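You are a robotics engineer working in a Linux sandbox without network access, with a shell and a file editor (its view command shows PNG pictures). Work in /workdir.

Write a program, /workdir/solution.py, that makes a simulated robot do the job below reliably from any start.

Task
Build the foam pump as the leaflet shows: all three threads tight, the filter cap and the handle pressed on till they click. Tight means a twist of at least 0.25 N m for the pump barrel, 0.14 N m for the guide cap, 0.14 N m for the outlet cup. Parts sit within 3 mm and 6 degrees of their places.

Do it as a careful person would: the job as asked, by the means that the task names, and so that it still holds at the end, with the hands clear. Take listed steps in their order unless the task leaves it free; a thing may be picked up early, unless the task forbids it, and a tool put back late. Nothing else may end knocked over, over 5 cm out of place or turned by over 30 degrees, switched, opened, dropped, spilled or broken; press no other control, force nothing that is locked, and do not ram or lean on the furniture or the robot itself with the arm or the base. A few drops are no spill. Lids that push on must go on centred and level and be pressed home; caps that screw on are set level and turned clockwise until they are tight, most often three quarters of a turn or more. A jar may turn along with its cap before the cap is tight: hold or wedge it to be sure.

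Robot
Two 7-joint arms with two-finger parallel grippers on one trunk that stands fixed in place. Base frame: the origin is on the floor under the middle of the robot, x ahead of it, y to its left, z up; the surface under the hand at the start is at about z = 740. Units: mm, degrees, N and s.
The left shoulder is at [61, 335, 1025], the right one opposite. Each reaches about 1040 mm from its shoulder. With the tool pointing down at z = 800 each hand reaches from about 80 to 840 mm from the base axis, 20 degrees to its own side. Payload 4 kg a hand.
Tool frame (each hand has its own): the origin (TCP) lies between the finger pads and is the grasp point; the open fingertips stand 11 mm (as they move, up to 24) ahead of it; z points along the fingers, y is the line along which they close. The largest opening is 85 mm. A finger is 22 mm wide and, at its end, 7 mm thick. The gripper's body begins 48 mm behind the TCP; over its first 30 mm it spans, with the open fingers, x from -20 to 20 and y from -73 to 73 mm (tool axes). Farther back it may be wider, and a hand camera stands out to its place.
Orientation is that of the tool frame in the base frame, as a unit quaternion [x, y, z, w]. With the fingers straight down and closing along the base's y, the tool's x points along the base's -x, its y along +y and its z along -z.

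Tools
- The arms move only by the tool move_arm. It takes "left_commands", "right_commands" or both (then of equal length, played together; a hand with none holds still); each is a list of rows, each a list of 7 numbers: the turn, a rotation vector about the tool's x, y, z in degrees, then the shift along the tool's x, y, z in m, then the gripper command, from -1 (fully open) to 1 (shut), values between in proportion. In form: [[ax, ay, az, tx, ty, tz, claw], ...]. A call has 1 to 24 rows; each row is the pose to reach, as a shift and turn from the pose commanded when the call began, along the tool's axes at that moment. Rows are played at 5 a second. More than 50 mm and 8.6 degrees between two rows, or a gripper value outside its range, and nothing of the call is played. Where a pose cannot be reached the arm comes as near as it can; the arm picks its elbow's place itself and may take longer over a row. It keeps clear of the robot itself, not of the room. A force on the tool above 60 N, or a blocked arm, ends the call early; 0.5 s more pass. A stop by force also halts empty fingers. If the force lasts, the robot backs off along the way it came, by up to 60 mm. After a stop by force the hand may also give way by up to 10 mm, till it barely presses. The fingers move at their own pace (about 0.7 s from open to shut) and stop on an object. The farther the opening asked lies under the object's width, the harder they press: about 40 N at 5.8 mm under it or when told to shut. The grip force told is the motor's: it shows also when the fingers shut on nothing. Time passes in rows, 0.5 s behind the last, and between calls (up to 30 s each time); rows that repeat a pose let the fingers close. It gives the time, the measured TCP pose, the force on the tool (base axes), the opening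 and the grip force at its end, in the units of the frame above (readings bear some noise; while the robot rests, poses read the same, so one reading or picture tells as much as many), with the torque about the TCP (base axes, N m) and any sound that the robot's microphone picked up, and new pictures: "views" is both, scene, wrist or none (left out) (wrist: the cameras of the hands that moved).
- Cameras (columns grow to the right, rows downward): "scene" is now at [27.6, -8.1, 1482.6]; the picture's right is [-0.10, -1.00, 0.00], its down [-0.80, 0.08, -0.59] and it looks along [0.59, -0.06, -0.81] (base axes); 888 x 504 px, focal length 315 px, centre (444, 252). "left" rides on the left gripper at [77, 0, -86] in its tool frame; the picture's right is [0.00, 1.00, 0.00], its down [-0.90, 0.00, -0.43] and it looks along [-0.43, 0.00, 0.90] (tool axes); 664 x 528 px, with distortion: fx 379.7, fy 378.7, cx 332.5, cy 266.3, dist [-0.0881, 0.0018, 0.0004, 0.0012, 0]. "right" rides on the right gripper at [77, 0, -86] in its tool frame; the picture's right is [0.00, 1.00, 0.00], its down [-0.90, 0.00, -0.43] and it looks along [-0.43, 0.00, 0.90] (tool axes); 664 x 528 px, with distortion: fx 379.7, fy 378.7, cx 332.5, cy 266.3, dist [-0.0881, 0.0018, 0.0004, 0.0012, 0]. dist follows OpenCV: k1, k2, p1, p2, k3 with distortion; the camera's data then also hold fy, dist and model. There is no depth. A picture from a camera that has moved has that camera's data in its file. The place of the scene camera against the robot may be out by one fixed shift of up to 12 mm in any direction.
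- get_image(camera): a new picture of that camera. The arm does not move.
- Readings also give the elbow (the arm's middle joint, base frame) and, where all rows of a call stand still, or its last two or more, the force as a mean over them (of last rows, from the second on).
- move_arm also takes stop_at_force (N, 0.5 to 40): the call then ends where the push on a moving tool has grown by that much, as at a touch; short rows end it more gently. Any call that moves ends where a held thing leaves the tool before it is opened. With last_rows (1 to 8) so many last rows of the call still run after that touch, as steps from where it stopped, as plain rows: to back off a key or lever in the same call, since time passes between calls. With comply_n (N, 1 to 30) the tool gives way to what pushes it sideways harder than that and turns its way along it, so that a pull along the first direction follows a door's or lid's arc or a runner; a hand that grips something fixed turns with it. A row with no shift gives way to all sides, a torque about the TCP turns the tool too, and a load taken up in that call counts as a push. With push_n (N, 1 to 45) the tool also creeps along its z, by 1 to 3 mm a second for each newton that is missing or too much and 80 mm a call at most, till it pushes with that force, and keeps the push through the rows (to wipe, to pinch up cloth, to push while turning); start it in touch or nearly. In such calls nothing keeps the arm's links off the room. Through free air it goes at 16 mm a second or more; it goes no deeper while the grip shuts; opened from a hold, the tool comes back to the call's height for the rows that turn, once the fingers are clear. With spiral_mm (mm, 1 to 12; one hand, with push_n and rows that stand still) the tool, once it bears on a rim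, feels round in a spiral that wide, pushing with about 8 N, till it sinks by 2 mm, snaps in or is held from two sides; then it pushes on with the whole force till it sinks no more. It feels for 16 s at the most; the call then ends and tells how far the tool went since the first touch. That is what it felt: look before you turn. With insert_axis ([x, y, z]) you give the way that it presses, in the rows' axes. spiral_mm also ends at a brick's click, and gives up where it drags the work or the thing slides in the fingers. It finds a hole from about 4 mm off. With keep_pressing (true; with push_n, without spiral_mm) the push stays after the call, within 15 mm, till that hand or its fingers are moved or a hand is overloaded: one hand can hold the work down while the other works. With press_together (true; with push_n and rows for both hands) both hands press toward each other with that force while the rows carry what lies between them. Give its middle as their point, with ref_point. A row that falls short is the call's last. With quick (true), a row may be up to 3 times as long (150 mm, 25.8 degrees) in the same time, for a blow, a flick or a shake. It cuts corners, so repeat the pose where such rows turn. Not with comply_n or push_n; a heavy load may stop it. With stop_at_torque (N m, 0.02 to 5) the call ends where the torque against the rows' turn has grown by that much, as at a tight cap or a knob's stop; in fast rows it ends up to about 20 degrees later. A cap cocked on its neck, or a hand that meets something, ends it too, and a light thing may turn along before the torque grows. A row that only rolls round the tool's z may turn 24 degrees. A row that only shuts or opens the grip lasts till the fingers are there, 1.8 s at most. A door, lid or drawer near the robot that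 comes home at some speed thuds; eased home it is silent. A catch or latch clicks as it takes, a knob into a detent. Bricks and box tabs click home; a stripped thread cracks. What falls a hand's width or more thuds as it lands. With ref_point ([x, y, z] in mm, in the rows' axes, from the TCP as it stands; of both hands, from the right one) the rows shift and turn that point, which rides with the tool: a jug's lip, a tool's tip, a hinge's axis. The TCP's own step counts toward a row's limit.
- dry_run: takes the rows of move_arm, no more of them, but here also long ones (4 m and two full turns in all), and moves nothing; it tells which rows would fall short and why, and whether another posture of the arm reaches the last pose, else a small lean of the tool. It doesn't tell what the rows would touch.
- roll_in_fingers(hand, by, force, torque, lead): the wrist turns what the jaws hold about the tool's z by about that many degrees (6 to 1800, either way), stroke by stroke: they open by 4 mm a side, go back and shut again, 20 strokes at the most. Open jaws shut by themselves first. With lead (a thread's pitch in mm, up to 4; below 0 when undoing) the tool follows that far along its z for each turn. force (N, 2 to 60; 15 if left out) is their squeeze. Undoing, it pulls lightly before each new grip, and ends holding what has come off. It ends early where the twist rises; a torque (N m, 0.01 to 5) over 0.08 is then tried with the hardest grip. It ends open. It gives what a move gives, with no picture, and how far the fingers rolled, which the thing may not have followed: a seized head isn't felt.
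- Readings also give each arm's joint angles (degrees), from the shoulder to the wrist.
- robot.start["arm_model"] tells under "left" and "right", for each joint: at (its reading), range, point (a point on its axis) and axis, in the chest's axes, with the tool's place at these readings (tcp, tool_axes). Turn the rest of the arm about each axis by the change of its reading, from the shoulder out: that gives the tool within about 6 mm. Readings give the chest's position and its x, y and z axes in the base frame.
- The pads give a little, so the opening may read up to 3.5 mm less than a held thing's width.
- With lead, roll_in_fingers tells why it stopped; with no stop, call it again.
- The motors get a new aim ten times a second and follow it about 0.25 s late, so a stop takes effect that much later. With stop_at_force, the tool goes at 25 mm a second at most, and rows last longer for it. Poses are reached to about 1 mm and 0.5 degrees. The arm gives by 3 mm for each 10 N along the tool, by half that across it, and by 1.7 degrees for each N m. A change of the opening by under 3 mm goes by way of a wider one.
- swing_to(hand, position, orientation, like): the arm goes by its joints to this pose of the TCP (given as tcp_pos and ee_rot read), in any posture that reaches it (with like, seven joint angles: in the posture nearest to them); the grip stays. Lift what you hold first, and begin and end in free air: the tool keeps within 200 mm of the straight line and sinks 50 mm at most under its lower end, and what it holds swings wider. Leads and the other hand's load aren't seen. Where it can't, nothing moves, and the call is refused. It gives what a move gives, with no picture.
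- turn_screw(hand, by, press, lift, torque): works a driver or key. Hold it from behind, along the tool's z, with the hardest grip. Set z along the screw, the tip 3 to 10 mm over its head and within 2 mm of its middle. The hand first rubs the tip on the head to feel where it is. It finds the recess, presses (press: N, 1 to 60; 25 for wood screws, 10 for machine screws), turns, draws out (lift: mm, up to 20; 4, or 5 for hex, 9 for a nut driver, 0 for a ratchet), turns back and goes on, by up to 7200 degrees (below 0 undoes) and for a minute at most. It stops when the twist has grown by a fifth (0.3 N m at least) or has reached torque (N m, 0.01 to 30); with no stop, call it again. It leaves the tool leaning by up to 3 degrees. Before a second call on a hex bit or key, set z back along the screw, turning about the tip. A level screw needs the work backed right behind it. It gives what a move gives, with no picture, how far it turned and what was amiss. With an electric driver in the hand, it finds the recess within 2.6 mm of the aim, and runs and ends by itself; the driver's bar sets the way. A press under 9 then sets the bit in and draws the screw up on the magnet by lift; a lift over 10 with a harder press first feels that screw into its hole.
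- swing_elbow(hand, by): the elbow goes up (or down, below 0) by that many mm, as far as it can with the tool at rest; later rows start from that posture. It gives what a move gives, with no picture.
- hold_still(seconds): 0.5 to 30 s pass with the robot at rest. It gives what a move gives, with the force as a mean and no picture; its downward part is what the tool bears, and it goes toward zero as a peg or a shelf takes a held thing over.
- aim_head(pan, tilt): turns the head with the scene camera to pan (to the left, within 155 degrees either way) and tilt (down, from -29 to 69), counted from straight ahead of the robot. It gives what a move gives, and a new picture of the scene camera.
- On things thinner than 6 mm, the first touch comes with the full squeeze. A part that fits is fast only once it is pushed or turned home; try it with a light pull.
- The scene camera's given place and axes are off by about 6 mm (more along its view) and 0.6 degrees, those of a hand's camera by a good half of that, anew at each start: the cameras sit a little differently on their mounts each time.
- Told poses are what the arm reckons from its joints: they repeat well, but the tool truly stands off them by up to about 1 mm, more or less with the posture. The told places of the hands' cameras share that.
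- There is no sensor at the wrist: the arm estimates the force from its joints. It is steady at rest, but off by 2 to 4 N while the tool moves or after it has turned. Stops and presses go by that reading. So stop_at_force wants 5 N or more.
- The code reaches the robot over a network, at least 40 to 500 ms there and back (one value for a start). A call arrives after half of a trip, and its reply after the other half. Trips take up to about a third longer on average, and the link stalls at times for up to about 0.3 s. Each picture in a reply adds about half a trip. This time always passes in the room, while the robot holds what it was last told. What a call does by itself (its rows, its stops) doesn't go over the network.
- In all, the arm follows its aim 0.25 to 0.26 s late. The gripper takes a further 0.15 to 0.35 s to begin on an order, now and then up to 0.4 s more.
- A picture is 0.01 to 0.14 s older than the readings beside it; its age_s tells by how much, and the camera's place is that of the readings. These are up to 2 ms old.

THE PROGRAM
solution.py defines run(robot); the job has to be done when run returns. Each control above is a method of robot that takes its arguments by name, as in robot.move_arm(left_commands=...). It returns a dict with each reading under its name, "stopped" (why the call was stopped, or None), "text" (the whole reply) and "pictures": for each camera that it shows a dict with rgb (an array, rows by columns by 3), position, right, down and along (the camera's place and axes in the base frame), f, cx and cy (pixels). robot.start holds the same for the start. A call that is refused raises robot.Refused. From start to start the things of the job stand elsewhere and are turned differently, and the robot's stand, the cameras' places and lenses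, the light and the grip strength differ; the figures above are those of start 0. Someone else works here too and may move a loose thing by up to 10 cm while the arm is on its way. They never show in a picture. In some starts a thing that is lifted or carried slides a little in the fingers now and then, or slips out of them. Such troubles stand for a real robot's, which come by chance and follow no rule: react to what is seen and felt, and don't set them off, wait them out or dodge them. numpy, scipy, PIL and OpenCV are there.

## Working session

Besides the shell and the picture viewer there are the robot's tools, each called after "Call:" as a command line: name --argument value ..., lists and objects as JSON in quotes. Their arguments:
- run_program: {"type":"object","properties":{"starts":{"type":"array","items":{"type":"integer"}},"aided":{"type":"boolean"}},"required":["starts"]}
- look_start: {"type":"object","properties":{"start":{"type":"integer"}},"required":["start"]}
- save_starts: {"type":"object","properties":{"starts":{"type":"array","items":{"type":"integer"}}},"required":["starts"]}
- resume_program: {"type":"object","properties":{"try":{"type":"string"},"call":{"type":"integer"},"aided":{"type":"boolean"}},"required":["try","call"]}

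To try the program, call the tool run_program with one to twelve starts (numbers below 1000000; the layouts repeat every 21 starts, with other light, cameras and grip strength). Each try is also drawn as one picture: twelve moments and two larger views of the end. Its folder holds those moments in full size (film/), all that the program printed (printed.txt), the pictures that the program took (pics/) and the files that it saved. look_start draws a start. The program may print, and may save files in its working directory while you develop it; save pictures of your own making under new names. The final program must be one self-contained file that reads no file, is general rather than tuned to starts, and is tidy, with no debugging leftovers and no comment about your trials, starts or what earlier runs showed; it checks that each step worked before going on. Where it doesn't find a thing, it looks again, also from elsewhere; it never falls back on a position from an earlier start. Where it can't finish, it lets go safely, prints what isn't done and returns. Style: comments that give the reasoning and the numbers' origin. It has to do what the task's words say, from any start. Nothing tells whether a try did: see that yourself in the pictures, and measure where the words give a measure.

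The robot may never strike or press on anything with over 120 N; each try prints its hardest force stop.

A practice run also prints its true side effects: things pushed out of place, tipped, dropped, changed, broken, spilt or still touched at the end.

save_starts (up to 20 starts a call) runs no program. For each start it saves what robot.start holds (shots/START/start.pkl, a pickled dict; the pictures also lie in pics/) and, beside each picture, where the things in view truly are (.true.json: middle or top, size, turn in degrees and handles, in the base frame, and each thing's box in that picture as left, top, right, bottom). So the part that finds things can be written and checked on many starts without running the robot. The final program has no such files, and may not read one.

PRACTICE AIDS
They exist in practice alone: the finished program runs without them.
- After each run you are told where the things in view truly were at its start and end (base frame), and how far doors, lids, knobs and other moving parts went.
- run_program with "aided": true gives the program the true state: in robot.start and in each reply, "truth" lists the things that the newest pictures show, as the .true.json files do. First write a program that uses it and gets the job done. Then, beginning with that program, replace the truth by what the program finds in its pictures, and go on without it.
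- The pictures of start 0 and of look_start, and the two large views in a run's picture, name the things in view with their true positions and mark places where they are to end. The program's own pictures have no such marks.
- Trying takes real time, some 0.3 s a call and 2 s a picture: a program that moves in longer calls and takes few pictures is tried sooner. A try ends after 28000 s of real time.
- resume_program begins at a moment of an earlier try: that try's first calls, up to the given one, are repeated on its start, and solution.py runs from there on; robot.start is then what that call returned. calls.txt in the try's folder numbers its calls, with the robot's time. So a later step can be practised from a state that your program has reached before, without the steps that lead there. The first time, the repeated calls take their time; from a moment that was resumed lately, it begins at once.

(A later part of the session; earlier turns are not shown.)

Call:
run_program --starts '[3,7,20,12]' --aided true

```text
start 3: the program ran to its end; ended at 977 s after 313 calls; force stops 0; side effects: none; picture: runs/019_start3/film.png
truly, at the start (base frame, mm): marble middle [461.0, 66.0, 748.0], turned -80.0 degrees; valve cage middle [435.0, 134.0, 750.0], turned 118.0 degrees; marble middle [663.0, 129.0, 748.0], turned -20.0 degrees; valve cage middle [436.0, 275.0, 750.0], turned 116.0 degrees; barrel seal middle [559.0, 230.0, 760.0], turned -89.0 degrees; piston middle [724.0, 290.0, 803.0], turned -127.0 degrees; rubber buffer middle [590.0, -349.0, 745.0], turned -25.0 degrees; air filter middle [622.0, -244.0, 753.0], turned 13.0 degrees; pump barrel middle [884.0, 210.0, 792.0], turned -101.0 degrees; guide cap middle [705.0,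 -274.0, 751.0], turned -70.0 degrees; pump handle middle [473.0, -318.0, 753.0], turned 105.0 degrees; outlet cup middle [504.0, -193.0, 763.0], turned -41.0 degrees; filter cap middle [735.0, -146.0, 755.0], turned 97.0 degrees; parts board middle [560.0, 179.0, 749.0], turned -89.0 degrees; foam pump base middle [605.0, -50.0, 763.0], turned -90.0 degrees
truly, at the end (base frame, mm): marble middle [605.0, -127.0, 785.0], turned -170.0 degrees; valve cage middle [605.0, -127.0, 789.0], turned 118.0 degrees; barrel seal middle [604.0, -50.0, 769.0], turned -90.0 degrees; piston middle [604.0, -49.0, 859.0], turned -126.0 degrees; rubber buffer middle [605.0, -49.0, 893.0], turned -24.0 degrees; air filter middle [604.0, 29.0, 770.0], turned 13.0 degrees; pump barrel middle [605.0, -49.0, 824.0], turned -109.0 degrees; guide cap middle [605.0, -49.0, 876.0], turned -70.0 degrees; pump handle middle [604.0, -49.0, 921.0], turned 106.0 degrees; outlet cup middle [605.0, -127.0, 797.0], turned -39.0 degrees; filter cap middle [605.0, 29.0, 772.0], turned 97.0 degrees
[67|158s] !! valve cage: it is not where it was
[313|976s] !! The pump is built.
cpu 58

start 7: the program ran to its end; ended at 960 s after 290 calls; force stops 0; side effects: none; picture: runs/019_start7/film.png
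truly, at the start (base frame, mm): marble middle [534.0, 131.0, 748.0], turned 7.0 degrees; valve cage middle [669.0, 142.0, 750.0], turned -106.0 degrees; marble middle [661.0, 363.0, 748.0], turned 118.0 degrees; valve cage middle [476.0, -23.0, 750.0], turned -152.0 degrees; barrel seal middle [443.0, 256.0, 760.0], turned -65.0 degrees; piston middle [751.0, 57.0, 803.0], turned 73.0 degrees; rubber buffer middle [505.0, -395.0, 745.0], turned 99.0 degrees; air filter middle [886.0, -335.0, 753.0], turned 27.0 degrees; pump barrel middle [599.0, 260.0, 792.0], turned 31.0 degrees; guide cap middle [766.0, -269.0, 751.0], turned -161.0 degrees; pump handle middle [493.0, -314.0, 753.0], turned 125.0 degrees; outlet cup middle [583.0, -519.0, 763.0], turned -28.0 degrees; filter cap middle [658.0, -335.0, 755.0], turned 154.0 degrees; parts board middle [465.0, 210.0, 749.0], turned -65.0 degrees; foam pump base middle [655.0, -50.0, 763.0], turned -90.0 degrees
truly, at the end (base frame, mm): valve cage middle [655.0, -128.0, 789.0], turned -135.0 degrees; barrel seal middle [655.0, -50.0, 769.0], turned -66.0 degrees; piston middle [655.0, -51.0, 859.0], turned 58.0 degrees; rubber buffer middle [655.0, -50.0, 893.0], turned 101.0 degrees; air filter middle [654.0, 28.0, 770.0], turned 30.0 degrees; pump barrel middle [655.0, -50.0, 824.0], turned 21.0 degrees; guide cap middle [655.0, -50.0, 876.0], turned -164.0 degrees; pump handle middle [655.0, -51.0, 921.0], turned 125.0 degrees; outlet cup middle [655.0, -128.0, 797.0], turned -18.0 degrees; filter cap middle [655.0, 28.0, 773.0], turned 154.0 degrees
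[139|337s] !! outlet cup: it is not where it was
[260|900s] !! rubber buffer: it does not go in
[290|960s] !! The pump is built.
cpu 53

start 20: the program ran to its end; ended at 1076 s after 298 calls; force stops 0; side effects: none; picture: runs/019_start20/film.png
truly, at the start (base frame, mm): marble middle [517.0, 85.0, 748.0], turned 99.0 degrees; valve cage middle [880.0, 282.0, 750.0], turned -104.0 degrees; marble middle [789.0, 341.0, 748.0], turned -147.0 degrees; valve cage middle [548.0, 240.0, 750.0], turned 101.0 degrees; barrel seal middle [683.0, 332.0, 760.0], turned -102.0 degrees; piston middle [833.0, 215.0, 803.0], turned -15.0 degrees; rubber buffer middle [529.0, -84.0, 745.0], turned -11.0 degrees; air filter middle [458.0, -120.0, 753.0], turned -118.0 degrees; pump barrel middle [700.0, 463.0, 792.0], turned -74.0 degrees; guide cap middle [772.0, -70.0, 751.0], turned -165.0 degrees; pump handle middle [588.0, -274.0, 753.0], turned -54.0 degrees; outlet cup middle [461.0, -436.0, 763.0], turned 45.0 degrees; filter cap middle [734.0, -231.0, 755.0], turned -30.0 degrees; foam pump base middle [655.0, 50.0, 763.0], turned -90.0 degrees; parts board middle [673.0, 282.0, 749.0], turned -102.0 degrees
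truly, at the end (base frame, mm): valve cage middle [654.0, -27.0, 789.0], turned -136.0 degrees; marble middle [654.0, -28.0, 785.0], turned -146.0 degrees; barrel seal middle [654.0, 50.0, 769.0], turned -102.0 degrees; rubber buffer middle [654.0, 51.0, 893.0], turned -12.0 degrees; air filter middle [655.0, 128.0, 770.0], turned -117.0 degrees; pump barrel middle [654.0, 50.0, 824.0], turned -88.0 degrees; guide cap middle [654.0, 50.0, 876.0], turned -170.0 degrees; pump handle middle [654.0, 50.0, 921.0], turned -39.0 degrees; outlet cup middle [654.0, -28.0, 797.0], turned 45.0 degrees; filter cap middle [655.0, 128.0, 772.0], turned -1.0 degrees
[298|1076s] !! The pump is built.
cpu 52

start 12: the program ran to its end; ended at 990 s after 281 calls; force stops 0; side effects: none; picture: runs/019_start12/film.png
truly, at the start (base frame, mm): marble middle [480.0, 229.0, 748.0], turned 100.0 degrees; valve cage middle [784.0, 394.0, 750.0], turned 105.0 degrees; marble middle [460.0, 149.0, 748.0], turned -164.0 degrees; valve cage middle [607.0, 158.0, 750.0], turned -164.0 degrees; barrel seal middle [566.0, 335.0, 760.0], turned -85.0 degrees; piston middle [754.0, 181.0, 803.0], turned -95.0 degrees; rubber buffer middle [490.0, 77.0, 745.0], turned 45.0 degrees; air filter middle [392.0, -308.0, 753.0], turned -175.0 degrees; pump barrel middle [779.0, 257.0, 792.0], turned 179.0 degrees; guide cap middle [374.0, -38.0, 751.0], turned 78.0 degrees; pump handle middle [569.0, -290.0, 753.0], turned -33.0 degrees; outlet cup middle [658.0, -256.0, 763.0], turned 66.0 degrees; filter cap middle [687.0, -327.0, 755.0], turned 88.0 degrees; parts board middle [571.0, 284.0, 749.0], turned -85.0 degrees; foam pump base middle [605.0, 0.0, 763.0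], turned -90.0 degrees
truly, at the end (base frame, mm): valve cage middle [605.0, -78.0, 789.0], turned 105.0 degrees; marble middle [605.0, -78.0, 785.0], turned 180.0 degrees; barrel seal middle [605.0, -1.0, 769.0], turned -85.0 degrees; piston middle [605.0, 0.0, 859.0], turned -95.0 degrees; rubber buffer middle [605.0, 0.0, 893.0], turned 45.0 degrees; air filter middle [604.0, 77.0, 770.0], turned -176.0 degrees; pump barrel middle [605.0, 0.0, 824.0], turned 166.0 degrees; guide cap middle [605.0, 0.0, 876.0], turned 77.0 degrees; pump handle middle [605.0, 0.0, 921.0], turned -33.0 degrees; outlet cup middle [605.0, -78.0, 797.0], turned 67.0 degrees; filter cap middle [605.0, 78.0, 772.0], turned 91.0 degrees
[170|510s] !! pump barrel: it slipped out of the fingers
[281|990s] !! The pump is built.
cpu 58
```

```bash
cat /tmp/top.txt | cut -c1-100
```

```text
  PID USER      PR  NI    VIRT    RES    SHR S  %CPU  %MEM     TIME+ COMMAND
 4209 agent     20   0  562380 182556  52780 R 109.1   4.5   0:28.39 python3.13
 1540 root      20   0       0      0      0 I   5.0   0.0   0:23.26 kdamond.0
    1 root      10 -10   70568  17388   9988 S   0.0   0.4   0:35.02 process_a+
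    2 root      20   0       0      0      0 S   0.0   0.0   0:00.00 kthreadd
    3 root      20   0       0      0      0 S   0.0   0.0   0:00.00 pool_work+
  PID USER      PR  NI    VIRT    RES    SHR S  %CPU  %MEM     TIME+ COMMAND
    1 root      10 -10   70720  17456   9988 S   0.0   0.4   0:35.87 process_a+
    2 root      20   0       0      0      0 S   0.0   0.0   0:00.00 kthreadd
    3 root      20   0       0      0      0 S   0.0   0.0   0:00.00 pool_work+
    4 root       0 -20       0      0      0 I   0.0   0.0   0:00.00 kworker/R+
    5 root       0 -20       0      0      0 I   0.0   0.0   0:00.00 kworker/R+
  PID USER      PR  NI    VIRT    RES    SHR S  %CPU  %MEM     TIME+ COMMAND
    1 root      10 -10   70164  16908   9988 S   0.0   0.4   0:36.54 process_a+
    2 root      20   0       0      0      0 S   0.0   0.0   0:00.00 kthreadd
    3 root      20   0       0      0      0 S   0.0   0.0   0:00.00 pool_work+
    4 root       0 -20       0      0      0 I   0.0   0.0   0:00.00 kworker/R+
    5 root       0 -20       0      0      0 I   0.0   0.0   0:00.00 kworker/R+
  PID USER      PR  NI    VIRT    RES    SHR S  %CPU  %MEM     TIME+ COMMAND
 1540 root      20   0       0      0      0 I   5.0   0.0   0:25.95 kdamond.0
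    1 root      10 -10   70756  17504   9988 S   0.0   0.4   0:37.22 process_a+
    2 root      20   0       0      0      0 S   0.0   0.0   0:00.00 kthreadd
    3 root      20   0       0      0      0 S   0.0   0.0   0:00.00 pool_work+
    4 root       0 -20       0      0      0 I   0.0   0.0   0:00.00 kworker/R+
```

```bash
cd /workdir/dev; ls; wc -l p*.py; cat mk.py; ls /workdir /workdir/runs
```

```text
b1.py
b2.py
b3.py
b4.py
b5.py
b6.py
b7.py
c1.py
c2.py
c3.py
cal6L.npy
d1.py
d2.py
d3.py
e1.py
e2.py
e3.py
e4.py
e5.py
g1.py
g2.py
g3.py
g4.py
hook.py
lg.py
lib0.py
lib1.py
mk.py
mont.py
old
p1_shapes.py
p2_parts.py
p3_vision.py
p4_arm.py
p5_bench.py
p6_plan.py
p7_steps.py
s1.py
s2.py
s3.py
shots.py
t1.py
t2.py
t3.py
t4.py
t5.py
t_common.py
v0.py
x1.py
  256 p1_shapes.py
  116 p2_parts.py
  261 p3_vision.py
  139 p4_arm.py
  290 p5_bench.py
  141 p6_plan.py
  303 p7_steps.py
 1506 total
# usage: mk.py dev [run call] [x.py] | final
import sys,glob,pickle,base64,zlib,re
src=''.join(open(f).read() for f in sorted(glob.glob('/workdir/dev/p[0-9]_*.py')))
args=sys.argv[2:];extra=''.join(open(a).read() for a in args if a.endswith('.py'));args=[a for a in args if not a.endswith('.py')];res=''
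if sys.argv[1]=='final':
    open('/workdir/solution.py','w').write(re.sub(r'(?m)^ *note\(.*\n','',src));sys.exit()
if args:
    L=pickle.load(open(glob.glob(f'/workdir/runs/{args[0]}*/log.pkl')[0],'rb'));call=int(args[1])
    st=[e for e in L if e.get('note') and e['call']<=call][-1]['state'];st['call']=call
    res=base64.b64encode(zlib.compress(pickle.dumps(st))).decode()
open('/workdir/solution.py','w').write(src+open('/workdir/dev/hook.py').read()+f"\nRESUME={res!r}\n"+extra)
/workdir:
dev
pics
runs
shots
solution.py
start0

/workdir/runs:
003_start0
004_start0
005_start6
006_start1
006_start2
006_start3
006_start4
007_start1
007_start2
007_start3
007_start4
008_start1
009_start8
010_start8
011_start8
012_start8
013_start8
014_start8
015_start8
016_start8
018_start14
018_start6
019_start12
019_start20
019_start3
019_start7
```

```bash
cd /workdir/dev; cat p1_shapes.py p2_parts.py
```

```text
"""Build the foam pump in the order of its leaflet.

Every part is a turned shape, so it is found by its colour and then placed to a fraction of a
millimetre by laying its outline on the edges of a hand camera's picture. Each part is looked at
just before it is gripped, again in the fingers together with its seat, and once more when it is
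in place. Units are mm, degrees and N; poses are 4 x 4 matrices in the base frame.
"""
import copy
import functools
import itertools

import cv2
import numpy as np
from scipy.ndimage import maximum_filter, maximum_filter1d
from scipy.spatial import ConvexHull
from scipy.spatial.transform import Rotation


class Trouble(Exception):
    """A step did not work; it may be tried again after a new look."""


# ------------------------------------------------------------------------------------- poses

UP = np.array([0.0, 0.0, 1.0])
FINGERS_DOWN = np.diag([-1.0, 1.0, -1.0])


def pose(position=(0, 0, 0), rotation=np.eye(3)):
    matrix = np.eye(4)
    matrix[:3, :3], matrix[:3, 3] = rotation, position
    return matrix


def turn(yaw, tilt=0.0, lean=0.0):
    return Rotation.from_euler("ZYX", [yaw, tilt, lean], degrees=True).as_matrix()


def attitude(yaw, tilt=0.0, lean=0.0):
    """Tool axes. At yaw 0 the camera is on the robot's side; a tilt above 0 lifts the camera."""
    return turn(yaw, tilt, lean) @ FINGERS_DOWN


def nudge(six):
    """The pose made of a shift and a rotation vector."""
    return pose(six[:3], cv2.Rodrigues(np.radians(np.asarray(six[3:], float)))[0])


def shifted(matrix, by):
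    return pose(matrix[:3, 3] + by, matrix[:3, :3])


def inverse(matrix):
    return np.linalg.inv(matrix)


def carry(matrix, points):
    return points @ matrix[:3, :3].T + matrix[:3, 3]


def turned(matrix, yaws):
    return [matrix @ pose(rotation=turn(yaw)) for yaw in yaws]


def length(vectors):
    return np.linalg.norm(vectors, axis=-1)


def unit(vectors):
    return vectors / (length(vectors)[..., None] + 1e-9)


def slant(matrix):
    """The angle between a thing's axis and the vertical."""
    return float(np.degrees(np.arccos(np.clip(matrix[2, 2], -1, 1))))


def askew(matrix):
    """Neither upright nor upside down."""
    return 6 < slant(matrix) < 174


def heading(vector):
    return np.degrees(np.arctan2(vector[1], vector[0]))


def steps(reach, step):
    count = int(round(reach / step))
    return np.arange(-count, count + 1) * float(step)


# ------------------------------------------------------------------------------------ shapes

class Turned:
    """A body of revolution about z, given by the corners (radius, height) of its section."""
    CELL = 0.2

    def __init__(self, *section):
        self.section = np.array(section, float)
        self.radius, self.height = self.section.max(axis=0)
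        # The section as a bitmap, a little shrunk so that a surface does not hide itself.
        cells = np.zeros((int(self.height / self.CELL) + 9, int(self.radius / self.CELL) + 9), np.uint8)
        cv2.fillPoly(cells, [np.round(self.section / self.CELL).astype(np.int32) + (0, 4)], 1)
        self.cells = cv2.erode(cells, np.ones((3, 3), np.uint8)).astype(bool)
        self.sides = list(zip(self.section, np.roll(self.section, -1, axis=0)))

    @staticmethod
    def circle(radius, height, spacing):
        angle = np.linspace(0, 2 * np.pi, max(8, int(2 * np.pi * radius / spacing)), endpoint=False)
        cos, sin = np.cos(angle), np.sin(angle)
        return np.c_[radius * cos, radius * sin, height + 0 * cos], np.c_[-sin, cos, 0 * cos]

    def edges(self, eye, spacing):
        """Points and directions of the rims, and of the lines where the walls turn out of sight."""
        found = [self.circle(r, z, spacing) for r, z in self.section if r > 0]
        for (r0, z0), (r1, z1) in self.sides:
            if abs(z1 - z0) < 2 * spacing or min(r0, r1) == 0:
                continue
            cosine = (r0 + (r1 - r0) / (z1 - z0) * (eye[2] - z0)) / (np.hypot(*eye[:2]) + 1e-6)
            for sign in (-1, 1) if abs(cosine) < 1 else ():
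                angle = np.arctan2(eye[1], eye[0]) + sign * np.arccos(cosine)
                a, b = (np.array([r * np.cos(angle), r * np.sin(angle), z]) for r, z in ((r0, z0), (r1, z1)))
                found.append(line(a, b, spacing))
        return tuple(np.vstack(column) for column in zip(*found))

    def skin(self, spacing):
        """Points spread over the surface."""
        rings = [line(np.r_[a, 0], np.r_[b, 0], spacing)[0] for a, b in self.sides if max(a[0], b[0]) > 0]
        return np.vstack([self.circle(r, z, spacing)[0] for r, z, _ in np.vstack(rings)])

    def hides(self, points, eye):
        """Which points the body hides from the eye, by stepping along each line of sight."""
        sight = unit(eye - points)
        middle, reach = UP * self.height / 2, np.hypot(self.radius, self.height / 2)
        nearest = ((middle - points) * sight).sum(axis=1)
        near = (length(points + nearest[:, None] * sight - middle) < reach) & (nearest > -reach)
        along = np.maximum(nearest[near] - reach, 0.7)[:, None] + np.arange(0, 2 * reach, 0.9)
        walk = points[near, None] + along[..., None] * sight[near, None]
        rows = np.clip(walk[..., 2] / self.CELL + 4.5, 0, len(self.cells) - 1).astype(int)
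        columns = np.minimum(np.hypot(walk[..., 0], walk[..., 1]) / self.CELL + 0.5, self.cells.shape[1] - 1)
        hidden = np.zeros(len(points), bool)
        hidden[near] = self.cells[rows, columns.astype(int)].any(axis=1)
        return hidden

    def gap(self, points):
        """Distance of the points from the surface; far off, from the enclosing cylinder."""
        flat = np.c_[np.hypot(points[:, 0], points[:, 1]), points[:, 2]]
        apart = length(np.maximum(np.maximum(flat - (self.radius, self.height), -flat), 0))
        near = apart < 30
        a, side = self.section, np.roll(self.section, -1, axis=0) - self.section
        off = flat[near, None] - a
        share = np.clip((off * side).sum(axis=2) / (side * side).sum(axis=1), 0, 1)
        apart[near] = length(off - share[..., None] * side).min(axis=1)
        return apart

    def rests(self):
        """The poses in which it can lie on a level surface at height 0, upright first: one for
        each side of the section's convex hull that is long enough to carry it."""
        both = np.vstack([self.section, self.section * (-1, 1)])
        hull = ConvexHull(both)
        sides = [(np.degrees(np.arctan2(abs(r), -z)), -offset) for (r, z, offset), (i, j)
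                 in zip(hull.equations, hull.simplices) if r > -1e-6 and length(both[i] - both[j]) > 8]
        return [pose(UP * height, turn(0, angle)) for angle, height in sorted(sides)]


class Ball(Turned):
    def __init__(self, radius):
        angle = np.linspace(0, np.pi, 13)
        super().__init__(*zip(np.round(radius * np.sin(angle), 3), radius - radius * np.cos(angle)))

    def edges(self, eye, spacing):
        sight = unit(eye - UP * self.radius)
        across = unit(np.cross(sight, [0.6, 0.8, 0.0]))
        axes = np.array([across, np.cross(sight, across), sight])
        points, directions = self.circle(self.radius, 0, spacing / 2)
        return points @ axes + UP * self.radius, directions @ axes

    def rests(self):
        return [pose()]


class Block:
    """A box between two corners."""

    def __init__(self, low, high):
        self.low, self.high = np.minimum(low, high).astype(float), np.maximum(low, high).astype(float)

    def edges(self, eye, spacing):
        """The border of the top face."""
        (x0, y0, _), (x1, y1, z) = self.low, self.high
        corners = np.array([[x0, y0, z], [x1, y0, z], [x1, y1, z], [x0, y1, z]])
        found = [line(a, b, 2 * spacing) for a, b in zip(corners, np.roll(corners, -1, axis=0))]
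        return tuple(np.vstack(column) for column in zip(*found))

    def skin(self, spacing):
        ticks = [np.linspace(a, b, 2 + int((b - a) / spacing)) for a, b in zip(self.low, self.high)]
        grid = np.stack(np.meshgrid(*ticks), axis=-1).reshape(-1, 3)
        return grid[((grid == self.low) | (grid == self.high)).any(axis=1)]

    def hides(self, points, eye):
        sight = unit(eye - points) + 1e-9
        a, b = (self.low + 0.2 - points) / sight, (self.high - 0.2 - points) / sight
        enter = np.maximum(np.minimum(a, b).max(axis=1), 0.7)
        return enter < np.minimum(np.maximum(a, b).min(axis=1), length(eye - points))

    def gap(self, points):
        out = np.maximum(self.low - points, points - self.high)
        return length(np.maximum(out, 0)) + np.minimum(out.max(axis=1), 0)


def line(a, b, spacing):
    count = max(1, int(length(b - a) / spacing))
    return a + (np.arange(count)[:, None] + 0.5) / count * (b - a), np.tile(unit(b - a), (count, 1))


# A "solid" is a list of (shape, pose) pairs.

def placed(solid, matrix):
    return [(shape, matrix @ local) for shape, local in solid]


def gaps(solid, points):
    """The distance of each point from the solid."""
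    return np.min([np.full(len(points), np.inf)] + [shape.gap(carry(inverse(at), points)) for shape, at in solid], axis=0)


def gap(solid, points):
    return gaps(solid, points).min()


def finger_tip(opening):
    """How far the fingertips stand ahead of the TCP: 11 mm when open, and they swing forward on
    links of 57.5 mm to 24 mm when shut."""
    return np.sqrt(57.5 ** 2 - (opening / 2 - 5.5) ** 2) - 33


def hand_solid(opening, whole=False):
    """The fingers in the tool frame; if whole, also the body, the wrist and the camera.
    Sizes are those of the robot's description, filled in from side views of the hand."""
    y, tip = opening / 2, finger_tip(opening)
    blocks = [Block((-20, -40, -80), (20, 40, -48))]
    for s in (-1, 1):
        blocks += [Block((-11, s * y, tip - 38), (11, s * (y + 7.5), tip)),
                   Block((-7.5, s * (y + 7), tip - 38), (7.5, s * (y + 15), tip - 6)),
                   Block((-19, s * y, -60), (19, s * (y + 30), tip - 38)),
                   Block((-19, s * 20, -80), (19, s * 73, -40))]
    if whole:
        blocks += [Block((-42, -42, -330), (42, 42, -70)), Block((-62, -22, -135), (0, 22, -85)),
                   Block((58, -20, -120), (100, 20, -74)), Block((0, -50, -195), (75, 50, -145))]
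    return [(block, pose()) for block in blocks]


@functools.lru_cache(maxsize=None)
def hand_cloud(opening):
    """Points over the whole hand, the closer the nearer to the fingertips."""
    return np.vstack([block.skin(6 if block.high[2] > 0 else 16) for block, _ in hand_solid(opening, whole=True)])


# ---------------------------------------------------------------------------------- the pump

class Kind:
    """A kind of part. Its section is measured from close pictures, its foot at height 0.

    width, grip: the diameter that the fingers hold, and the height of the hold's middle.
    depth: how far the fingertips should reach past that middle.
    bare: the height from which on it is bare metal instead of its colour.
    """

    def __init__(self, name, colour, width, grip, depth, shape, either_way=False, bare=np.inf):
        self.name, self.colour, self.width, self.grip, self.depth = name, colour, width, grip, depth
        self.shape, self.either_way = shape, either_way
        self.solid = [(shape, pose())]
        coat = shape.skin(2)[shape.skin(2)[:, 2] < bare]
        self.coat = coat[np.linspace(0, len(coat) - 1, 89).astype(int)]

    def flipped(self, at):
        return at @ pose(UP * self.shape.height, turn(0, 180))

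    def ways(self):
        """Every way in which it can lie, the yaws so close that its ends move by 7 mm at most."""
        rests = [rest for rest in self.shape.rests() if slant(rest) < 91 or not self.either_way]
        count = int(np.pi * max(self.shape.height, 2 * self.shape.radius) / 7)
        return [pose(rotation=turn(yaw)) @ rest for rest in rests
                for yaw in (np.arange(count) * 360 / count if askew(rest) else [0])]


MARBLE = Kind("marble", "blue", 16, 8, 6, Ball(8), either_way=True)
CAGE = Kind("valve cage", "white", 23.6, 13, 5.5, Turned(
    (9.3, 0), (11.2, 0), (11.8, 0.6), (11.8, 19.3), (2.7, 19.3), (2.7, 17), (9, 17)))
FILTER = Kind("air filter", "dark", 30, 19, 6, Turned(
    (0, 0), (14, 0), (15, 1), (15, 25), (14, 26), (0, 26)), either_way=True)
SEAL = Kind("barrel seal", "dark", 57, 2.5, 5.5, Turned(
    (22.5, 0), (28.5, 0), (28.5, 5), (22.5, 5)), either_way=True)
FILTER_CAP = Kind("filter cap", "green", 45, 19, 11, Turned(
    (19.8, 0), (22.5, 0), (22.5, 28.5), (21, 30), (0, 30), (0, 27), (19.8, 27)))
CUP = Kind("outlet cup", "blue", 41.2, 19, 11, Turned(
    (17.5, 0), (20.6, 0), (20.6, 27), (18.3, 31), (18.3, 47), (14.8, 47), (14.8, 29), (11.5, 29), (11.5, 31),
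    (4.2, 31), (4.2, 27), (17.5, 27)))
BARREL = Kind("pump barrel", "red", 50.6, 85, 15, Turned(
    (23, 0), (27.7, 0), (27.7, 15), (25.3, 18), (25.3, 104.5), (22.5, 105)))
PISTON = Kind("piston", "dark", 12, 105, 16, Turned(
    (0, 0), (21.5, 0), (21.5, 12), (6, 12), (6, 124), (5.2, 125), (0, 125)), bare=12.5)
GUIDE_CAP = Kind("guide cap", "yellow", 58.2, 9, 7, Turned(
    (26, 0), (29, 0), (29, 16), (10.5, 16), (10.5, 21), (9.5, 22), (6.6, 22), (6.6, 13), (26, 13)))
BUFFER = Kind("rubber buffer", "orange", 27.5, 5.5, 4, Turned(
    (6.7, 0), (13.7, 0), (13.7, 9.5), (12.7, 10.5), (8, 10.5), (6.7, 9.2)), either_way=True)
HANDLE = Kind("pump handle", "white", 48, 18, 10, Turned(
    (6.5, 0), (12, 0), (12.5, 8), (24, 13), (24, 22.5), (21.5, 26.5), (0, 27), (0, 20), (6.5, 20)))

# The base: a plate with its three stations along x, seen from the robot AIR IN on the left.
PLATE_TOP = 16
INLET, MIDDLE, OUTLET = -78, 0, 78
PLATE = Block((-114.5, -54.7, 0), (114.5, 54.7, 14.4))  # to the middle of its rounded edge
STATIONS = {
    INLET: Turned((15.9, PLATE_TOP), (19.1, PLATE_TOP), (19.1, 32), (15.9, 32)),
    MIDDLE: Turned((0, PLATE_TOP), (30.2, PLATE_TOP), (30.2, 25.9), (21, 25.9), (20.6, 44), (12.8, 42.1),
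                   (12.6, 37.3), (5.4, 37.3), (5.4, 32), (0, 32)),
    OUTLET: Turned((0, PLATE_TOP), (22.2, PLATE_TOP), (22.2, 32.1), (16.3, 32.1), (15.5, 45), (12.8, 43.1),
                   (12.8, 38.4), (5.4, 38.4), (5.4, 34), (0, 34))}
BASE = [(PLATE, pose())] + [(shape, pose((x, 0, 0))) for x, shape in STATIONS.items()]

# The board has two rails across it; its frame is that of the seal that lies on them.
RAIL_TOP, BOARD_TOP = 18, 8
PLANK = Block((-39.5, -38, 0), (140.5, 38, BOARD_TOP))
BOARD = [(PLANK, pose())] + [(Block((x - 3, -30, 0), (x + 3, 30, RAIL_TOP)), pose()) for x in (-15, 15)]

# The leaflet leans back by 30 degrees on a prop; its frame is at the middle of its lower edge.
# It is seen only from afar, so as an obstacle it is taken 10 mm larger.
SHEET = [(Block((0, -210, -6), (305, 210, 0)), pose(rotation=turn(0, -60)))]
LEAFLET = [(Block((-10, -220, -40), (315, 220, 10)), SHEET[0][1]), (Block((40, -220, 0), (200, 220, 90)), pose())]


class Part:
    """A step of the leaflet, and where its part is. Heights count from the table.

    level: the part's foot when it is home. mouth: the top of what it goes into or over.
    rim: what the fingertips must stay above. twist: for a thread, the least torque asked for.
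    """

    def __init__(self, kind, station, level, mouth, rim, twist=None, clicks=False):
        self.kind, self.station, self.level, self.mouth, self.rim = kind, station, level, mouth, rim
        self.twist, self.clicks = twist, clicks
        self.rise = mouth - level
        # Set on loosely, a thread stands three turns high, and a catch rests on its bead.
        self.slack = 3 * PITCH if twist else 2 if clicks else 0
        self.at, self.last, self.itself = None, None, self
        self.fell, self.seated, self.fitted, self.failures = False, False, False, 0

    def moved_to(self, at):
        """The same part as if it stood elsewhere."""
        other = copy.copy(self)
        other.at = at
        return other

    def lose(self, near, fell=False):
        self.at, self.last, self.fell, self.seated = None, near, self.fell or fell, False

    def seat(self, base):
        return base @ pose((self.station, 0, self.level))


PITCH = 2


def leaflet_steps():
    return [Part(MARBLE, MIDDLE, 35.7, 44.5, 44.5), Part(MARBLE, OUTLET, 36.7, 45.5, 45.5),
            Part(CAGE, MIDDLE, 37.7, 52, 44.5), Part(CAGE, OUTLET, 38.7, 53, 45.5),
            Part(FILTER, INLET, 16.7, 32.5, 32.5), Part(SEAL, MIDDLE, 26.7, 57.5, 26.7),
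            Part(FILTER_CAP, INLET, 16.7, 43, 16.7, clicks=True), Part(CUP, OUTLET, 32.7, 58.5, 32.7, twist=0.14),
            Part(BARREL, MIDDLE, 31.7, 57.5, 31.7, twist=0.25), Part(PISTON, MIDDLE, 56.7, 137, 137),
            Part(GUIDE_CAP, MIDDLE, 124.7, 182, 0, twist=0.14), Part(BUFFER, MIDDLE, 147, 182, 141),
            Part(HANDLE, MIDDLE, 167.3, 182, 0, clicks=True)]
```

```bash
cd /workdir/dev; cat p3_vision.py p4_arm.py
```

```text
# ---------------------------------------------------------------------------------- pictures

TABLE = 740.0  # as told; it is measured at the start


def spots(step):
    """A grid over all of the table that the arms can reach."""
    x, y = np.meshgrid(np.arange(260, 1000, step), np.arange(-600, 601, step), indexing="ij")
    return np.stack([x, y, np.full(x.shape, TABLE)], axis=-1)


def told_pose(picture):
    u, _, vt = np.linalg.svd(np.array([picture["right"], picture["down"], picture["along"]]).T)
    return pose(picture["position"], u @ vt)


class View:
    """One picture with its camera's pose. own: what rides with the camera and hides things."""

    def __init__(self, picture, camera, own=()):
        self.pose, self.own = camera, list(own)
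        self.focal = np.array([picture["f"], picture.get("fy", picture["f"])])
        self.centre = np.array([picture["cx"], picture["cy"]])
        self.dist = np.array(picture.get("dist", np.zeros(5)), float)
        self.size = np.array(picture["rgb"].shape[1::-1])
        self.rgb = cv2.GaussianBlur(picture["rgb"].astype(np.float32), (0, 0), 0.7)
        self.slopes, self.colours = {}, {}

    @property
    def eye(self):
        return self.pose[:3, 3]

    def project(self, points):
        local = (points - self.eye) @ self.pose[:3, :3]
        depth = np.maximum(local[..., 2], 1.0)
        # Beyond 1.3 the lens polynomial would fold points back into the picture.
        x, y = np.clip(local[..., 0] / depth, -1.6, 1.6), np.clip(local[..., 1] / depth, -1.3, 1.3)
        k1, k2, p1, p2, k3 = self.dist
        rr = x * x + y * y
        scale = 1 + rr * (k1 + rr * (k2 + rr * k3))
        bent = [x * scale + 2 * p1 * x * y + p2 * (rr + 2 * x * x), y * scale + p1 * (rr + 2 * y * y) + 2 * p2 * x * y]
        return np.stack(bent, axis=-1) * self.focal + self.centre

    def normals(self, points, directions):
        along = unit(self.project(points + 0.1 * directions) - self.project(points))
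        return np.stack([along[..., 1], -along[..., 0]], axis=-1)

    def pixel_size(self, point):
        return length(point - self.eye) / self.focal[0]

    def sees(self, points, solid=()):
        pixels = self.project(points)
        seen = ((pixels > 3) & (pixels < self.size - 4)).all(axis=1)
        for shape, at in list(solid) + self.own:
            back = inverse(at)
            seen[seen] = ~shape.hides(carry(back, points[seen]), carry(back, self.eye))
        return seen

    def outline(self, solid, others=(), spacing=2.5):
        """The visible edge points of a solid and their directions; spacing is in pixels."""
        points, directions = [], []
        for shape, at in solid:
            local, along = shape.edges(carry(inverse(at), self.eye), spacing * self.pixel_size(at[:3, 3]))
            points.append(carry(at, local))
            directions.append(along @ at[:3, :3].T)
        points, directions = np.vstack(points), np.vstack(directions)
        seen = self.sees(points, list(solid) + list(others))
        return points[seen], directions[seen]

    def colour(self, name):
        """For each pixel, from 0 to 1, whether it has this colour. The brighter half of the table,
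        which is bare wood, stands in for white; that takes out the light and the camera's cast.
        White and dark things differ from its shadows only by standing out from their ground."""
        if not self.colours:
            table = spots(10).reshape(-1, 3)
            wood = sample(self.rgb, self.project(table[self.sees(table)]))
            wood = wood[wood.sum(axis=1).argsort()][len(wood) // 2:len(wood) * 4 // 5]
            red, green, blue = np.moveaxis(np.log((self.rgb + 8) / (np.median(wood, axis=0) + 8)), 2, 0)
            warm, leafy = red - blue, green - (red + blue) / 2
            grey = self.rgb.mean(axis=2)
            window = 2 * int(12 * self.focal[0] / (self.eye[2] - TABLE)) + 1  # 100 mm, at a quarter of the size
            ground = cv2.resize(cv2.medianBlur(grey[::4, ::4].astype(np.uint8), window), grey.shape[::-1])
            light = np.log((grey + 8) / (ground + 8.0))
            plain = ramp(warm, -0.75, -0.55) * ramp(warm, 0.25, 0.1) * ramp(np.abs(leafy), 0.14, 0.08)
            self.colours = {"blue": ramp(warm, -0.3, -0.6) * ramp(leafy, 0.2, 0.1),
                            "green": ramp(leafy, 0.04, 0.14) * ramp(warm, 0.05, -0.1),
                            "yellow": ramp(leafy, 0.04, 0.14) * ramp(warm, 0.1, 0.3),
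                            "orange": ramp(warm, 0.32, 0.55) * ramp(np.abs(leafy), 0.2, 0.1),
                            "red": ramp(leafy, -0.1, -0.2) * ramp(warm, 0.1, 0.3),
                            "white": plain * ramp(light, 0.03, 0.15) * ramp(warm, 0.0, -0.08),
                            "dark": plain * ramp(light, -0.15, -0.4),
                            "slate": plain * ramp(warm, -0.05, -0.14) * ramp(red + green + blue, -0.3, -0.9)}
        return self.colours[name].astype(np.float32, copy=False)

    def edge(self, pixels, normals, blur=0):
        """Strength of an edge with these normals: the colour's slope across it less that along it,
        relative to the brightness there, so that an edge counts alike in sun and shade."""
        if blur not in self.slopes:
            rgb = cv2.GaussianBlur(self.rgb, (0, 0), blur) if blur else self.rgb
            level = cv2.GaussianBlur(rgb.mean(axis=2), (0, 0), 2 + blur)[..., None] + 25
            self.slopes[blur] = [cv2.Sobel(rgb, cv2.CV_32F, *order) * (1 + blur / 2) / (8 * level)
                                 for order in ((1, 0), (0, 1))]
        gx, gy = (sample(slope, pixels) for slope in self.slopes[blur])
        nx, ny = normals[..., :1], normals[..., 1:]
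        return np.maximum(length(gx * nx + gy * ny) - length(gx * ny - gy * nx), 0)

    def match(self, points, directions, width):
        """For each point the clearest edge within some widths (pixels) along its normal."""
        pixels, normals = self.project(points), self.normals(points, directions)
        offsets = steps(3 * width, 0.5)
        edge = self.edge(pixels[:, None] + offsets[:, None] * normals[:, None], normals[:, None])
        before, here, after = edge[:, :-2], edge[:, 1:-1], edge[:, 2:]
        peak = here * (here > before) * (here >= after)
        best = (peak / (peak + 0.03) * np.exp(-0.5 * (offsets[1:-1] / width) ** 2)).argmax(axis=1)
        at = np.arange(len(points)), best
        bend = np.minimum(before[at] - 2 * here[at] + after[at], -1e-9)
        offset = offsets[best + 1] + np.clip(0.25 * (before[at] - after[at]) / bend, -0.5, 0.5)
        # Grain gives slopes of about 0.005; twice that is taken for an edge.
        weight = np.where(peak[at] > 0.01, peak[at] / (peak[at] + 0.02), 0)
        return pixels + offset[:, None] * normals, normals, weight


def ramp(value, zero, one):
    return np.clip((value - zero) / (one - zero), 0, 1)


def sample(image, pixels):
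    flat = pixels.reshape(-1, 2).astype(np.float32)
    padded = np.vstack([flat, np.zeros((1024 - len(flat) % 1024, 2), np.float32)]).reshape(-1, 1024, 2)
    values = cv2.remap(image, padded, None, cv2.INTER_LINEAR)
    return values.reshape(-1, *image.shape[2:])[:len(flat)].reshape(pixels.shape[:-1] + image.shape[2:])


def solve(misfit, start, spread, weight, width):
    """Robust least squares: misfit(x) is in pixels, and x is drawn to 0 with the given spread."""
    x, free = np.array(start, float), np.flatnonzero(spread)
    prior = 1 / np.asarray(spread, float)[free] ** 2
    error = misfit(x)
    slope = np.array([(misfit(x + 0.01 * np.eye(len(x))[i]) - error) / 0.01 for i in free]).T
    for _ in range(4):
        trust = weight / (1 + (error / (0.6 * width)) ** 2)
        step = -np.linalg.solve(slope.T @ (trust[:, None] * slope) + np.diag(prior),
                                slope.T @ (trust * error) + prior * x[free])
        x[free] += step
        error = error + slope @ step
    return x, error


def refine(views, solid, frame, spread, others=(), widths=(2.0, 1.4, 1.0)):
    """Lay a solid (given in frame) on the pictures' edges by moving the frame along and about its
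    own axes, as far as spread allows. Returns the frame and the share of the outline that fits."""
    x = np.zeros(6)
    for width in widths:
        now, seen = frame @ nudge(x), []
        for view in views:
            points, directions = view.outline(placed(solid, now), others)
            if len(points) >= 12:
                seen.append((view, carry(inverse(now), points), *view.match(points, directions, width)))
        if not seen:
            return frame, 0.0

        def misfit(trial):
            return np.concatenate([((view.project(carry(frame @ nudge(trial), points)) - pixels) * normals).sum(axis=1)
                                   for view, points, pixels, normals, _ in seen])

        weight = np.concatenate([entry[-1] for entry in seen])
        x, error = solve(misfit, x, spread, weight, width)
    return frame @ nudge(x), float(np.mean((weight > 0) & (np.abs(error) < 0.9)))


def search(views, solid, frame, shifts, others=(), blur=0):
    """How well the outline meets edges (0 to 1) for each shift of the frame, in base axes."""
    total, count = np.zeros(len(shifts)), 0
    for view in views:
        points, directions = view.outline(placed(solid, frame), others, spacing=4 + blur)
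        if len(points) >= 8:
            edge = view.edge(view.project(points + shifts[:, None]), view.normals(points, directions), blur)
            total += (edge / (edge + 0.04)).sum(axis=1)
            count += len(points)
    return total / max(count, 20)


def grid(reach, step, first=(1, 0, 0), second=(0, 1, 0)):
    a, b = np.meshgrid(steps(reach, step), steps(reach, step))
    near = np.hypot(a, b) <= reach + step / 2
    return a[near][:, None] * np.array(first, float) + b[near][:, None] * np.array(second, float)


def best_frame(views, solid, frames, shifts, others=(), blur=0, favour=1.0):
    """The best of the frames at its best shift, and its score. favour weighs the shifts."""
    scores = np.array([search(views, solid, frame, shifts, others, blur) for frame in frames]) * favour
    i, j = np.unravel_index(scores.argmax(), scores.shape)
    return shifted(frames[i], shifts[j]), float(scores[i, j])


def evidence(view, kind, at, others):
    """How surely a part is there, up to 1: its outline shows, and the edges of what it would hide do not."""
    solid = placed(kind.solid, at)
    points, directions = view.outline(solid, others)
    if len(points) < 12:
        return 0.0
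    total, count = clearness(view, points, directions).sum(), len(points)
    near = [other for other in others if gap([other], at[None, :3, 3]) < 3 * kind.shape.radius]
    if near:
        points, directions = view.outline(near, others)
        hidden = ~view.sees(points, solid)
        total -= clearness(view, points[hidden], directions[hidden]).sum() / 2
    return total / count


def tint(view, kind, at, others, shifts=np.zeros((1, 3))):
    """For each shift of a part, how far it has its colour; 1 if that cannot be seen. Shade and
    shine take some of the colour, so two fifths count as all."""
    coat = carry(at, kind.coat)
    coat = coat[view.sees(coat, others)]
    if len(coat) < 8:
        return np.ones(len(shifts))
    return ramp(sample(view.colour(kind.colour), view.project(coat + shifts[:, None])).mean(axis=1), 0, 0.4)


def clearness(view, points, directions):
    """The clearest edge within a pixel of each point, from 0 to 1."""
    normals = view.normals(points, directions)[:, None]
    edge = view.edge(view.project(points)[:, None] + steps(1, 0.5)[:, None] * normals, normals).max(axis=1)
    return edge / (edge + 0.04)


# The sharp edges of an open finger in the tool frame, as they show in the hand's camera: two of
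# the pad's inner face and four of its light flank.
FINGER_EDGES = np.array([
    [(-11, 42.8, -20), (-11, 42.8, 6)], [(-7, 42.6, 10.8), (7, 42.6, 10.8)],
    [(10.5, 44, 8.65), (10.5, 48.5, 8.65)], [(10.5, 45, -25.8), (10.5, 49, -25.8)],
    [(10.5, 49.7, -22), (10.5, 49.7, 7)], [(10.5, 44.45, -22), (10.5, 44.45, 7)]])


def calibrate(pictures, told):
    """A hand camera sits some millimetres off its told place on the hand. Find the place that lays
    the open fingers on their edges, and the share of those edges that it fits."""
    lines = [line(*(edge * (1, side, 1)), 0.7) for edge in FINGER_EDGES for side in (-1, 1)]
    points, directions = (np.vstack(column) for column in zip(*lines))
    views = [View(picture, told) for picture in pictures]
    lens = views[0]
    # In the camera's axes: across, down, and along the view, where it is off the most.
    shifts = np.array(list(itertools.product(steps(11, 0.7), steps(11, 0.7), steps(18, 1.5))))
    pixels = lens.project(points[::4] - (shifts @ told[:3, :3].T)[:, None])
    edges = [view.edge(pixels, lens.normals(points[::4], directions[::4]), blur=1.5) for view in views]
    x = np.r_[shifts[sum((edge / (edge + 0.06)).mean(axis=1) for edge in edges).argmax()], 0, 0, 0]
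    for width in (2.5, 1.5, 1.0):
        for view in views:
            view.pose = told @ nudge(x)
        pixels, normals, weight = map(np.concatenate, zip(*(view.match(points, directions, width) for view in views)))

        def misfit(trial):
            lens.pose = told @ nudge(trial)
            return ((np.tile(lens.project(points), (len(views), 1)) - pixels) * normals).sum(axis=1)

        # Points on one straight edge share their error, so each counts for little.
        x, error = solve(misfit, x, [5, 5, 5, 0.25, 0.25, 0.25], 0.1 * weight, width)
    return told @ nudge(x), float(np.mean((weight > 0) & (np.abs(error) < 0.9)))


# -------------------------------------------------------------------------------------- arms

OPEN = 85.0
WRIST = 310  # from the TCP back to the wrist's centre, by the arm's model
REACH = 722  # upper arm and forearm add up to 735; the rest keeps the elbow bent


class Arm:
    """One arm: its readings, what it can reach, and its moves between poses of the base frame.
    held is the part in the fingers, and hold that part's pose in the tool frame."""

    def __init__(self, robot, name):
        self.robot, self.name, self.side = robot, name, 1 if name == "left" else -1
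        self.shoulder = robot.start["chest position"] + np.array([61.0, 335.0 * self.side, 0.0])
        self.opening, self.held, self.hold, self.snapped = OPEN, None, None, False
        self.read(robot.start)
        self.aim = self.at
        self.camera = inverse(self.at) @ told_pose(robot.start["pictures"][name])

    def read(self, reply):
        self.reply = reply
        self.at = pose(reply[self.name + "_tcp_pos"], Rotation.from_quat(reply[self.name + "_ee_rot"]).as_matrix())
        self.width = reply[self.name + "_grip_width"]
        # A catch snaps as it takes and pops as it comes off.
        heard = str(reply.get("heard"))
        if "snap" in heard or "pop" in heard:
            self.snapped = heard.rfind("snap") > heard.rfind("pop")
        if self.held and ("left the tool" in str(reply["stopped"]) or self.width < self.held.kind.width - 6):
            self.held.lose(self.at[:3, 3], fell=True)
            self.held, self.aim = None, self.at
            raise Trouble("it slipped out of the fingers")

    def bearing(self, point):
        return heading(point - self.shoulder)

    def angles(self, tool):
        """Yaw, tilt and lean, the yaw counted on the side to which this wrist is free to turn."""
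        yaw, tilt, lean = Rotation.from_matrix(tool[:3, :3] @ FINGERS_DOWN).as_euler("ZYX", degrees=True)
        return np.array([self.side * ((self.side * yaw + 70) % 360 - 70), tilt, lean])

    def stretch(self, tool):
        return length(tool[:3, 3] - WRIST * tool[:3, 2] - self.shoulder)

    def reaches(self, tool):
        """The last joint is at its limit with the camera on the shoulder's side, so the yaw keeps
        15 degrees off that. A wrist within 330 mm of the shoulder would fold the arm up."""
        yaw = self.angles(tool)[0]
        wound = self.side * (yaw - self.bearing(tool[:3, 3] - WRIST * tool[:3, 2]))
        return 330 < self.stretch(tool) <= REACH + 0.1 and 15 <= wound <= 300 and -50 < self.side * yaw < 275

    def within_reach(self, tool):
        """The pose, drawn level towards the shoulder as far as need be."""
        x, y, z = tool[:3, 3] - WRIST * tool[:3, 2] - self.shoulder
        excess = np.hypot(x, y) - np.sqrt(max(REACH ** 2 - z ** 2, 0))
        return shifted(tool, -max(excess, 0) * unit(np.array([x, y, 0.0])))

    def between(self, start, end):
        """Poses from start to end, a row apart. 44 mm and 7.5 degrees keep under the rows' limits;
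        a load goes slower, so that it is not flung should it slip."""
        first = self.angles(start)
        change = self.angles(end) - first
        if abs(change[0]) > 345:
            change[0] -= 360 * np.sign(change[0])
        shift = end[:3, 3] - start[:3, 3]
        count = 1 + int(max(length(shift) / (22 if self.held else 44), length(change) / 7.5))
        return [pose(start[:3, 3] + t * shift, attitude(*(first + t * change))) for t in np.arange(1, count + 1) / count]

    def play(self, poses, **options):
        """Run through the poses, 24 to a call. False if the arm was stopped or fell short."""
        claw = float(np.clip(1 - 2 * self.opening / OPEN, -1, 1))
        for first in range(0, len(poses), 24):
            moves = [inverse(self.aim) @ tool for tool in poses[first:first + 24]]
            rows = [[*Rotation.from_matrix(move[:3, :3]).as_rotvec(degrees=True), *move[:3, 3] / 1000, claw]
                    for move in moves]
            self.read(self.robot.move_arm(**{self.name + "_commands": np.array(rows).tolist()}, **options))
            whole = not self.reply["stopped"] and not any("out of reach" in key for key in self.reply)
            self.aim = poses[first:first + 24][-1] if whole and "push_n" not in options else self.at
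            if not whole:
                return False
        return True

    def feel_down(self, tool):
        """Go straight to a pose at 12 mm a second, until something pushes back with 7 N."""
        count = 1 + int(length(tool[:3, 3] - self.aim[:3, 3]) / 2.5)
        way = [shifted(tool, share * (self.aim - tool)[:3, 3]) for share in np.linspace(1, 0, count + 1)[1:]]
        return self.play(way + way[-1:], stop_at_force=7)

    def glide(self, *corners, **options):
        """Move through free air and come to rest. Rows count from the pose last commanded, which
        is not told; the reading scatters round it by 0.3 mm, so the reckoning moves halfway to it."""
        poses = [self.aim]
        for corner in corners:
            for waypoint in self.between(poses[-1], corner):
                poses += self.between(poses[-1], self.within_reach(waypoint))
        if not self.play(poses[1:] + poses[-1:], **options):
            raise Trouble(f"the {self.name} arm did not get there: {self.reply['stopped'] or 'out of reach'}")
        off = inverse(self.aim) @ self.at
        share = 0.5 if length(off[:3, 3]) < 1.3 else 0.9
        self.aim = self.aim @ nudge(share * np.r_[off[:3, 3], Rotation.from_matrix(off[:3, :3]).as_rotvec(degrees=True)])

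    def settle(self, tool):
        """Go to a pose as exactly as the joints allow: they do not follow steps under 0.5 mm."""
        for _ in range(3):
            if length((self.at - tool)[:3, 3] / (0.6, 0.6, 1.2)) < 1:
                return
            self.glide(tool)

    def swing(self, tool):
        """Go by the joints to the usual posture, elbow up and out, whichever way the wrist is wound."""
        self.read(self.robot.swing_to(hand=self.name, position=tool[:3, 3].tolist(), like=[-15, 10, -35, 83, 6, 90, 150],
                                      orientation=Rotation.from_matrix(tool[:3, :3]).as_quat().tolist()))
        self.aim = self.at

    def grip(self, opening):
        self.opening = opening
        self.play([self.aim])

    def roll(self, by, torque):
        """Screw what stands between the fingers. How far they rolled, and whether the twist was reached."""
        self.read(self.robot.roll_in_fingers(hand=self.name, by=by, force=15, torque=torque, lead=PITCH if by > 0 else -PITCH))
        self.aim, self.opening = self.at, self.width
        return abs(self.reply["fingers rolled"]), "rose to the torque" in str(self.reply["stopped"])

    def look(self):
        """A picture with the readings of the same moment."""
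        self.glide(views="wrist")
        return View(self.reply["pictures"][self.name], self.at @ self.camera, placed(hand_solid(self.width), self.at))

    def load(self):
        """What it holds, as a solid."""
        return placed(self.held.kind.solid, self.at @ self.hold) if self.held else []

    def cloud(self):
        """Points over the hand and what it holds, in the tool frame."""
        if self.held is None:
            return hand_cloud(round(self.opening))
        return np.vstack([hand_cloud(round(self.held.kind.width)), carry(self.hold, self.held.kind.shape.skin(8))])
```

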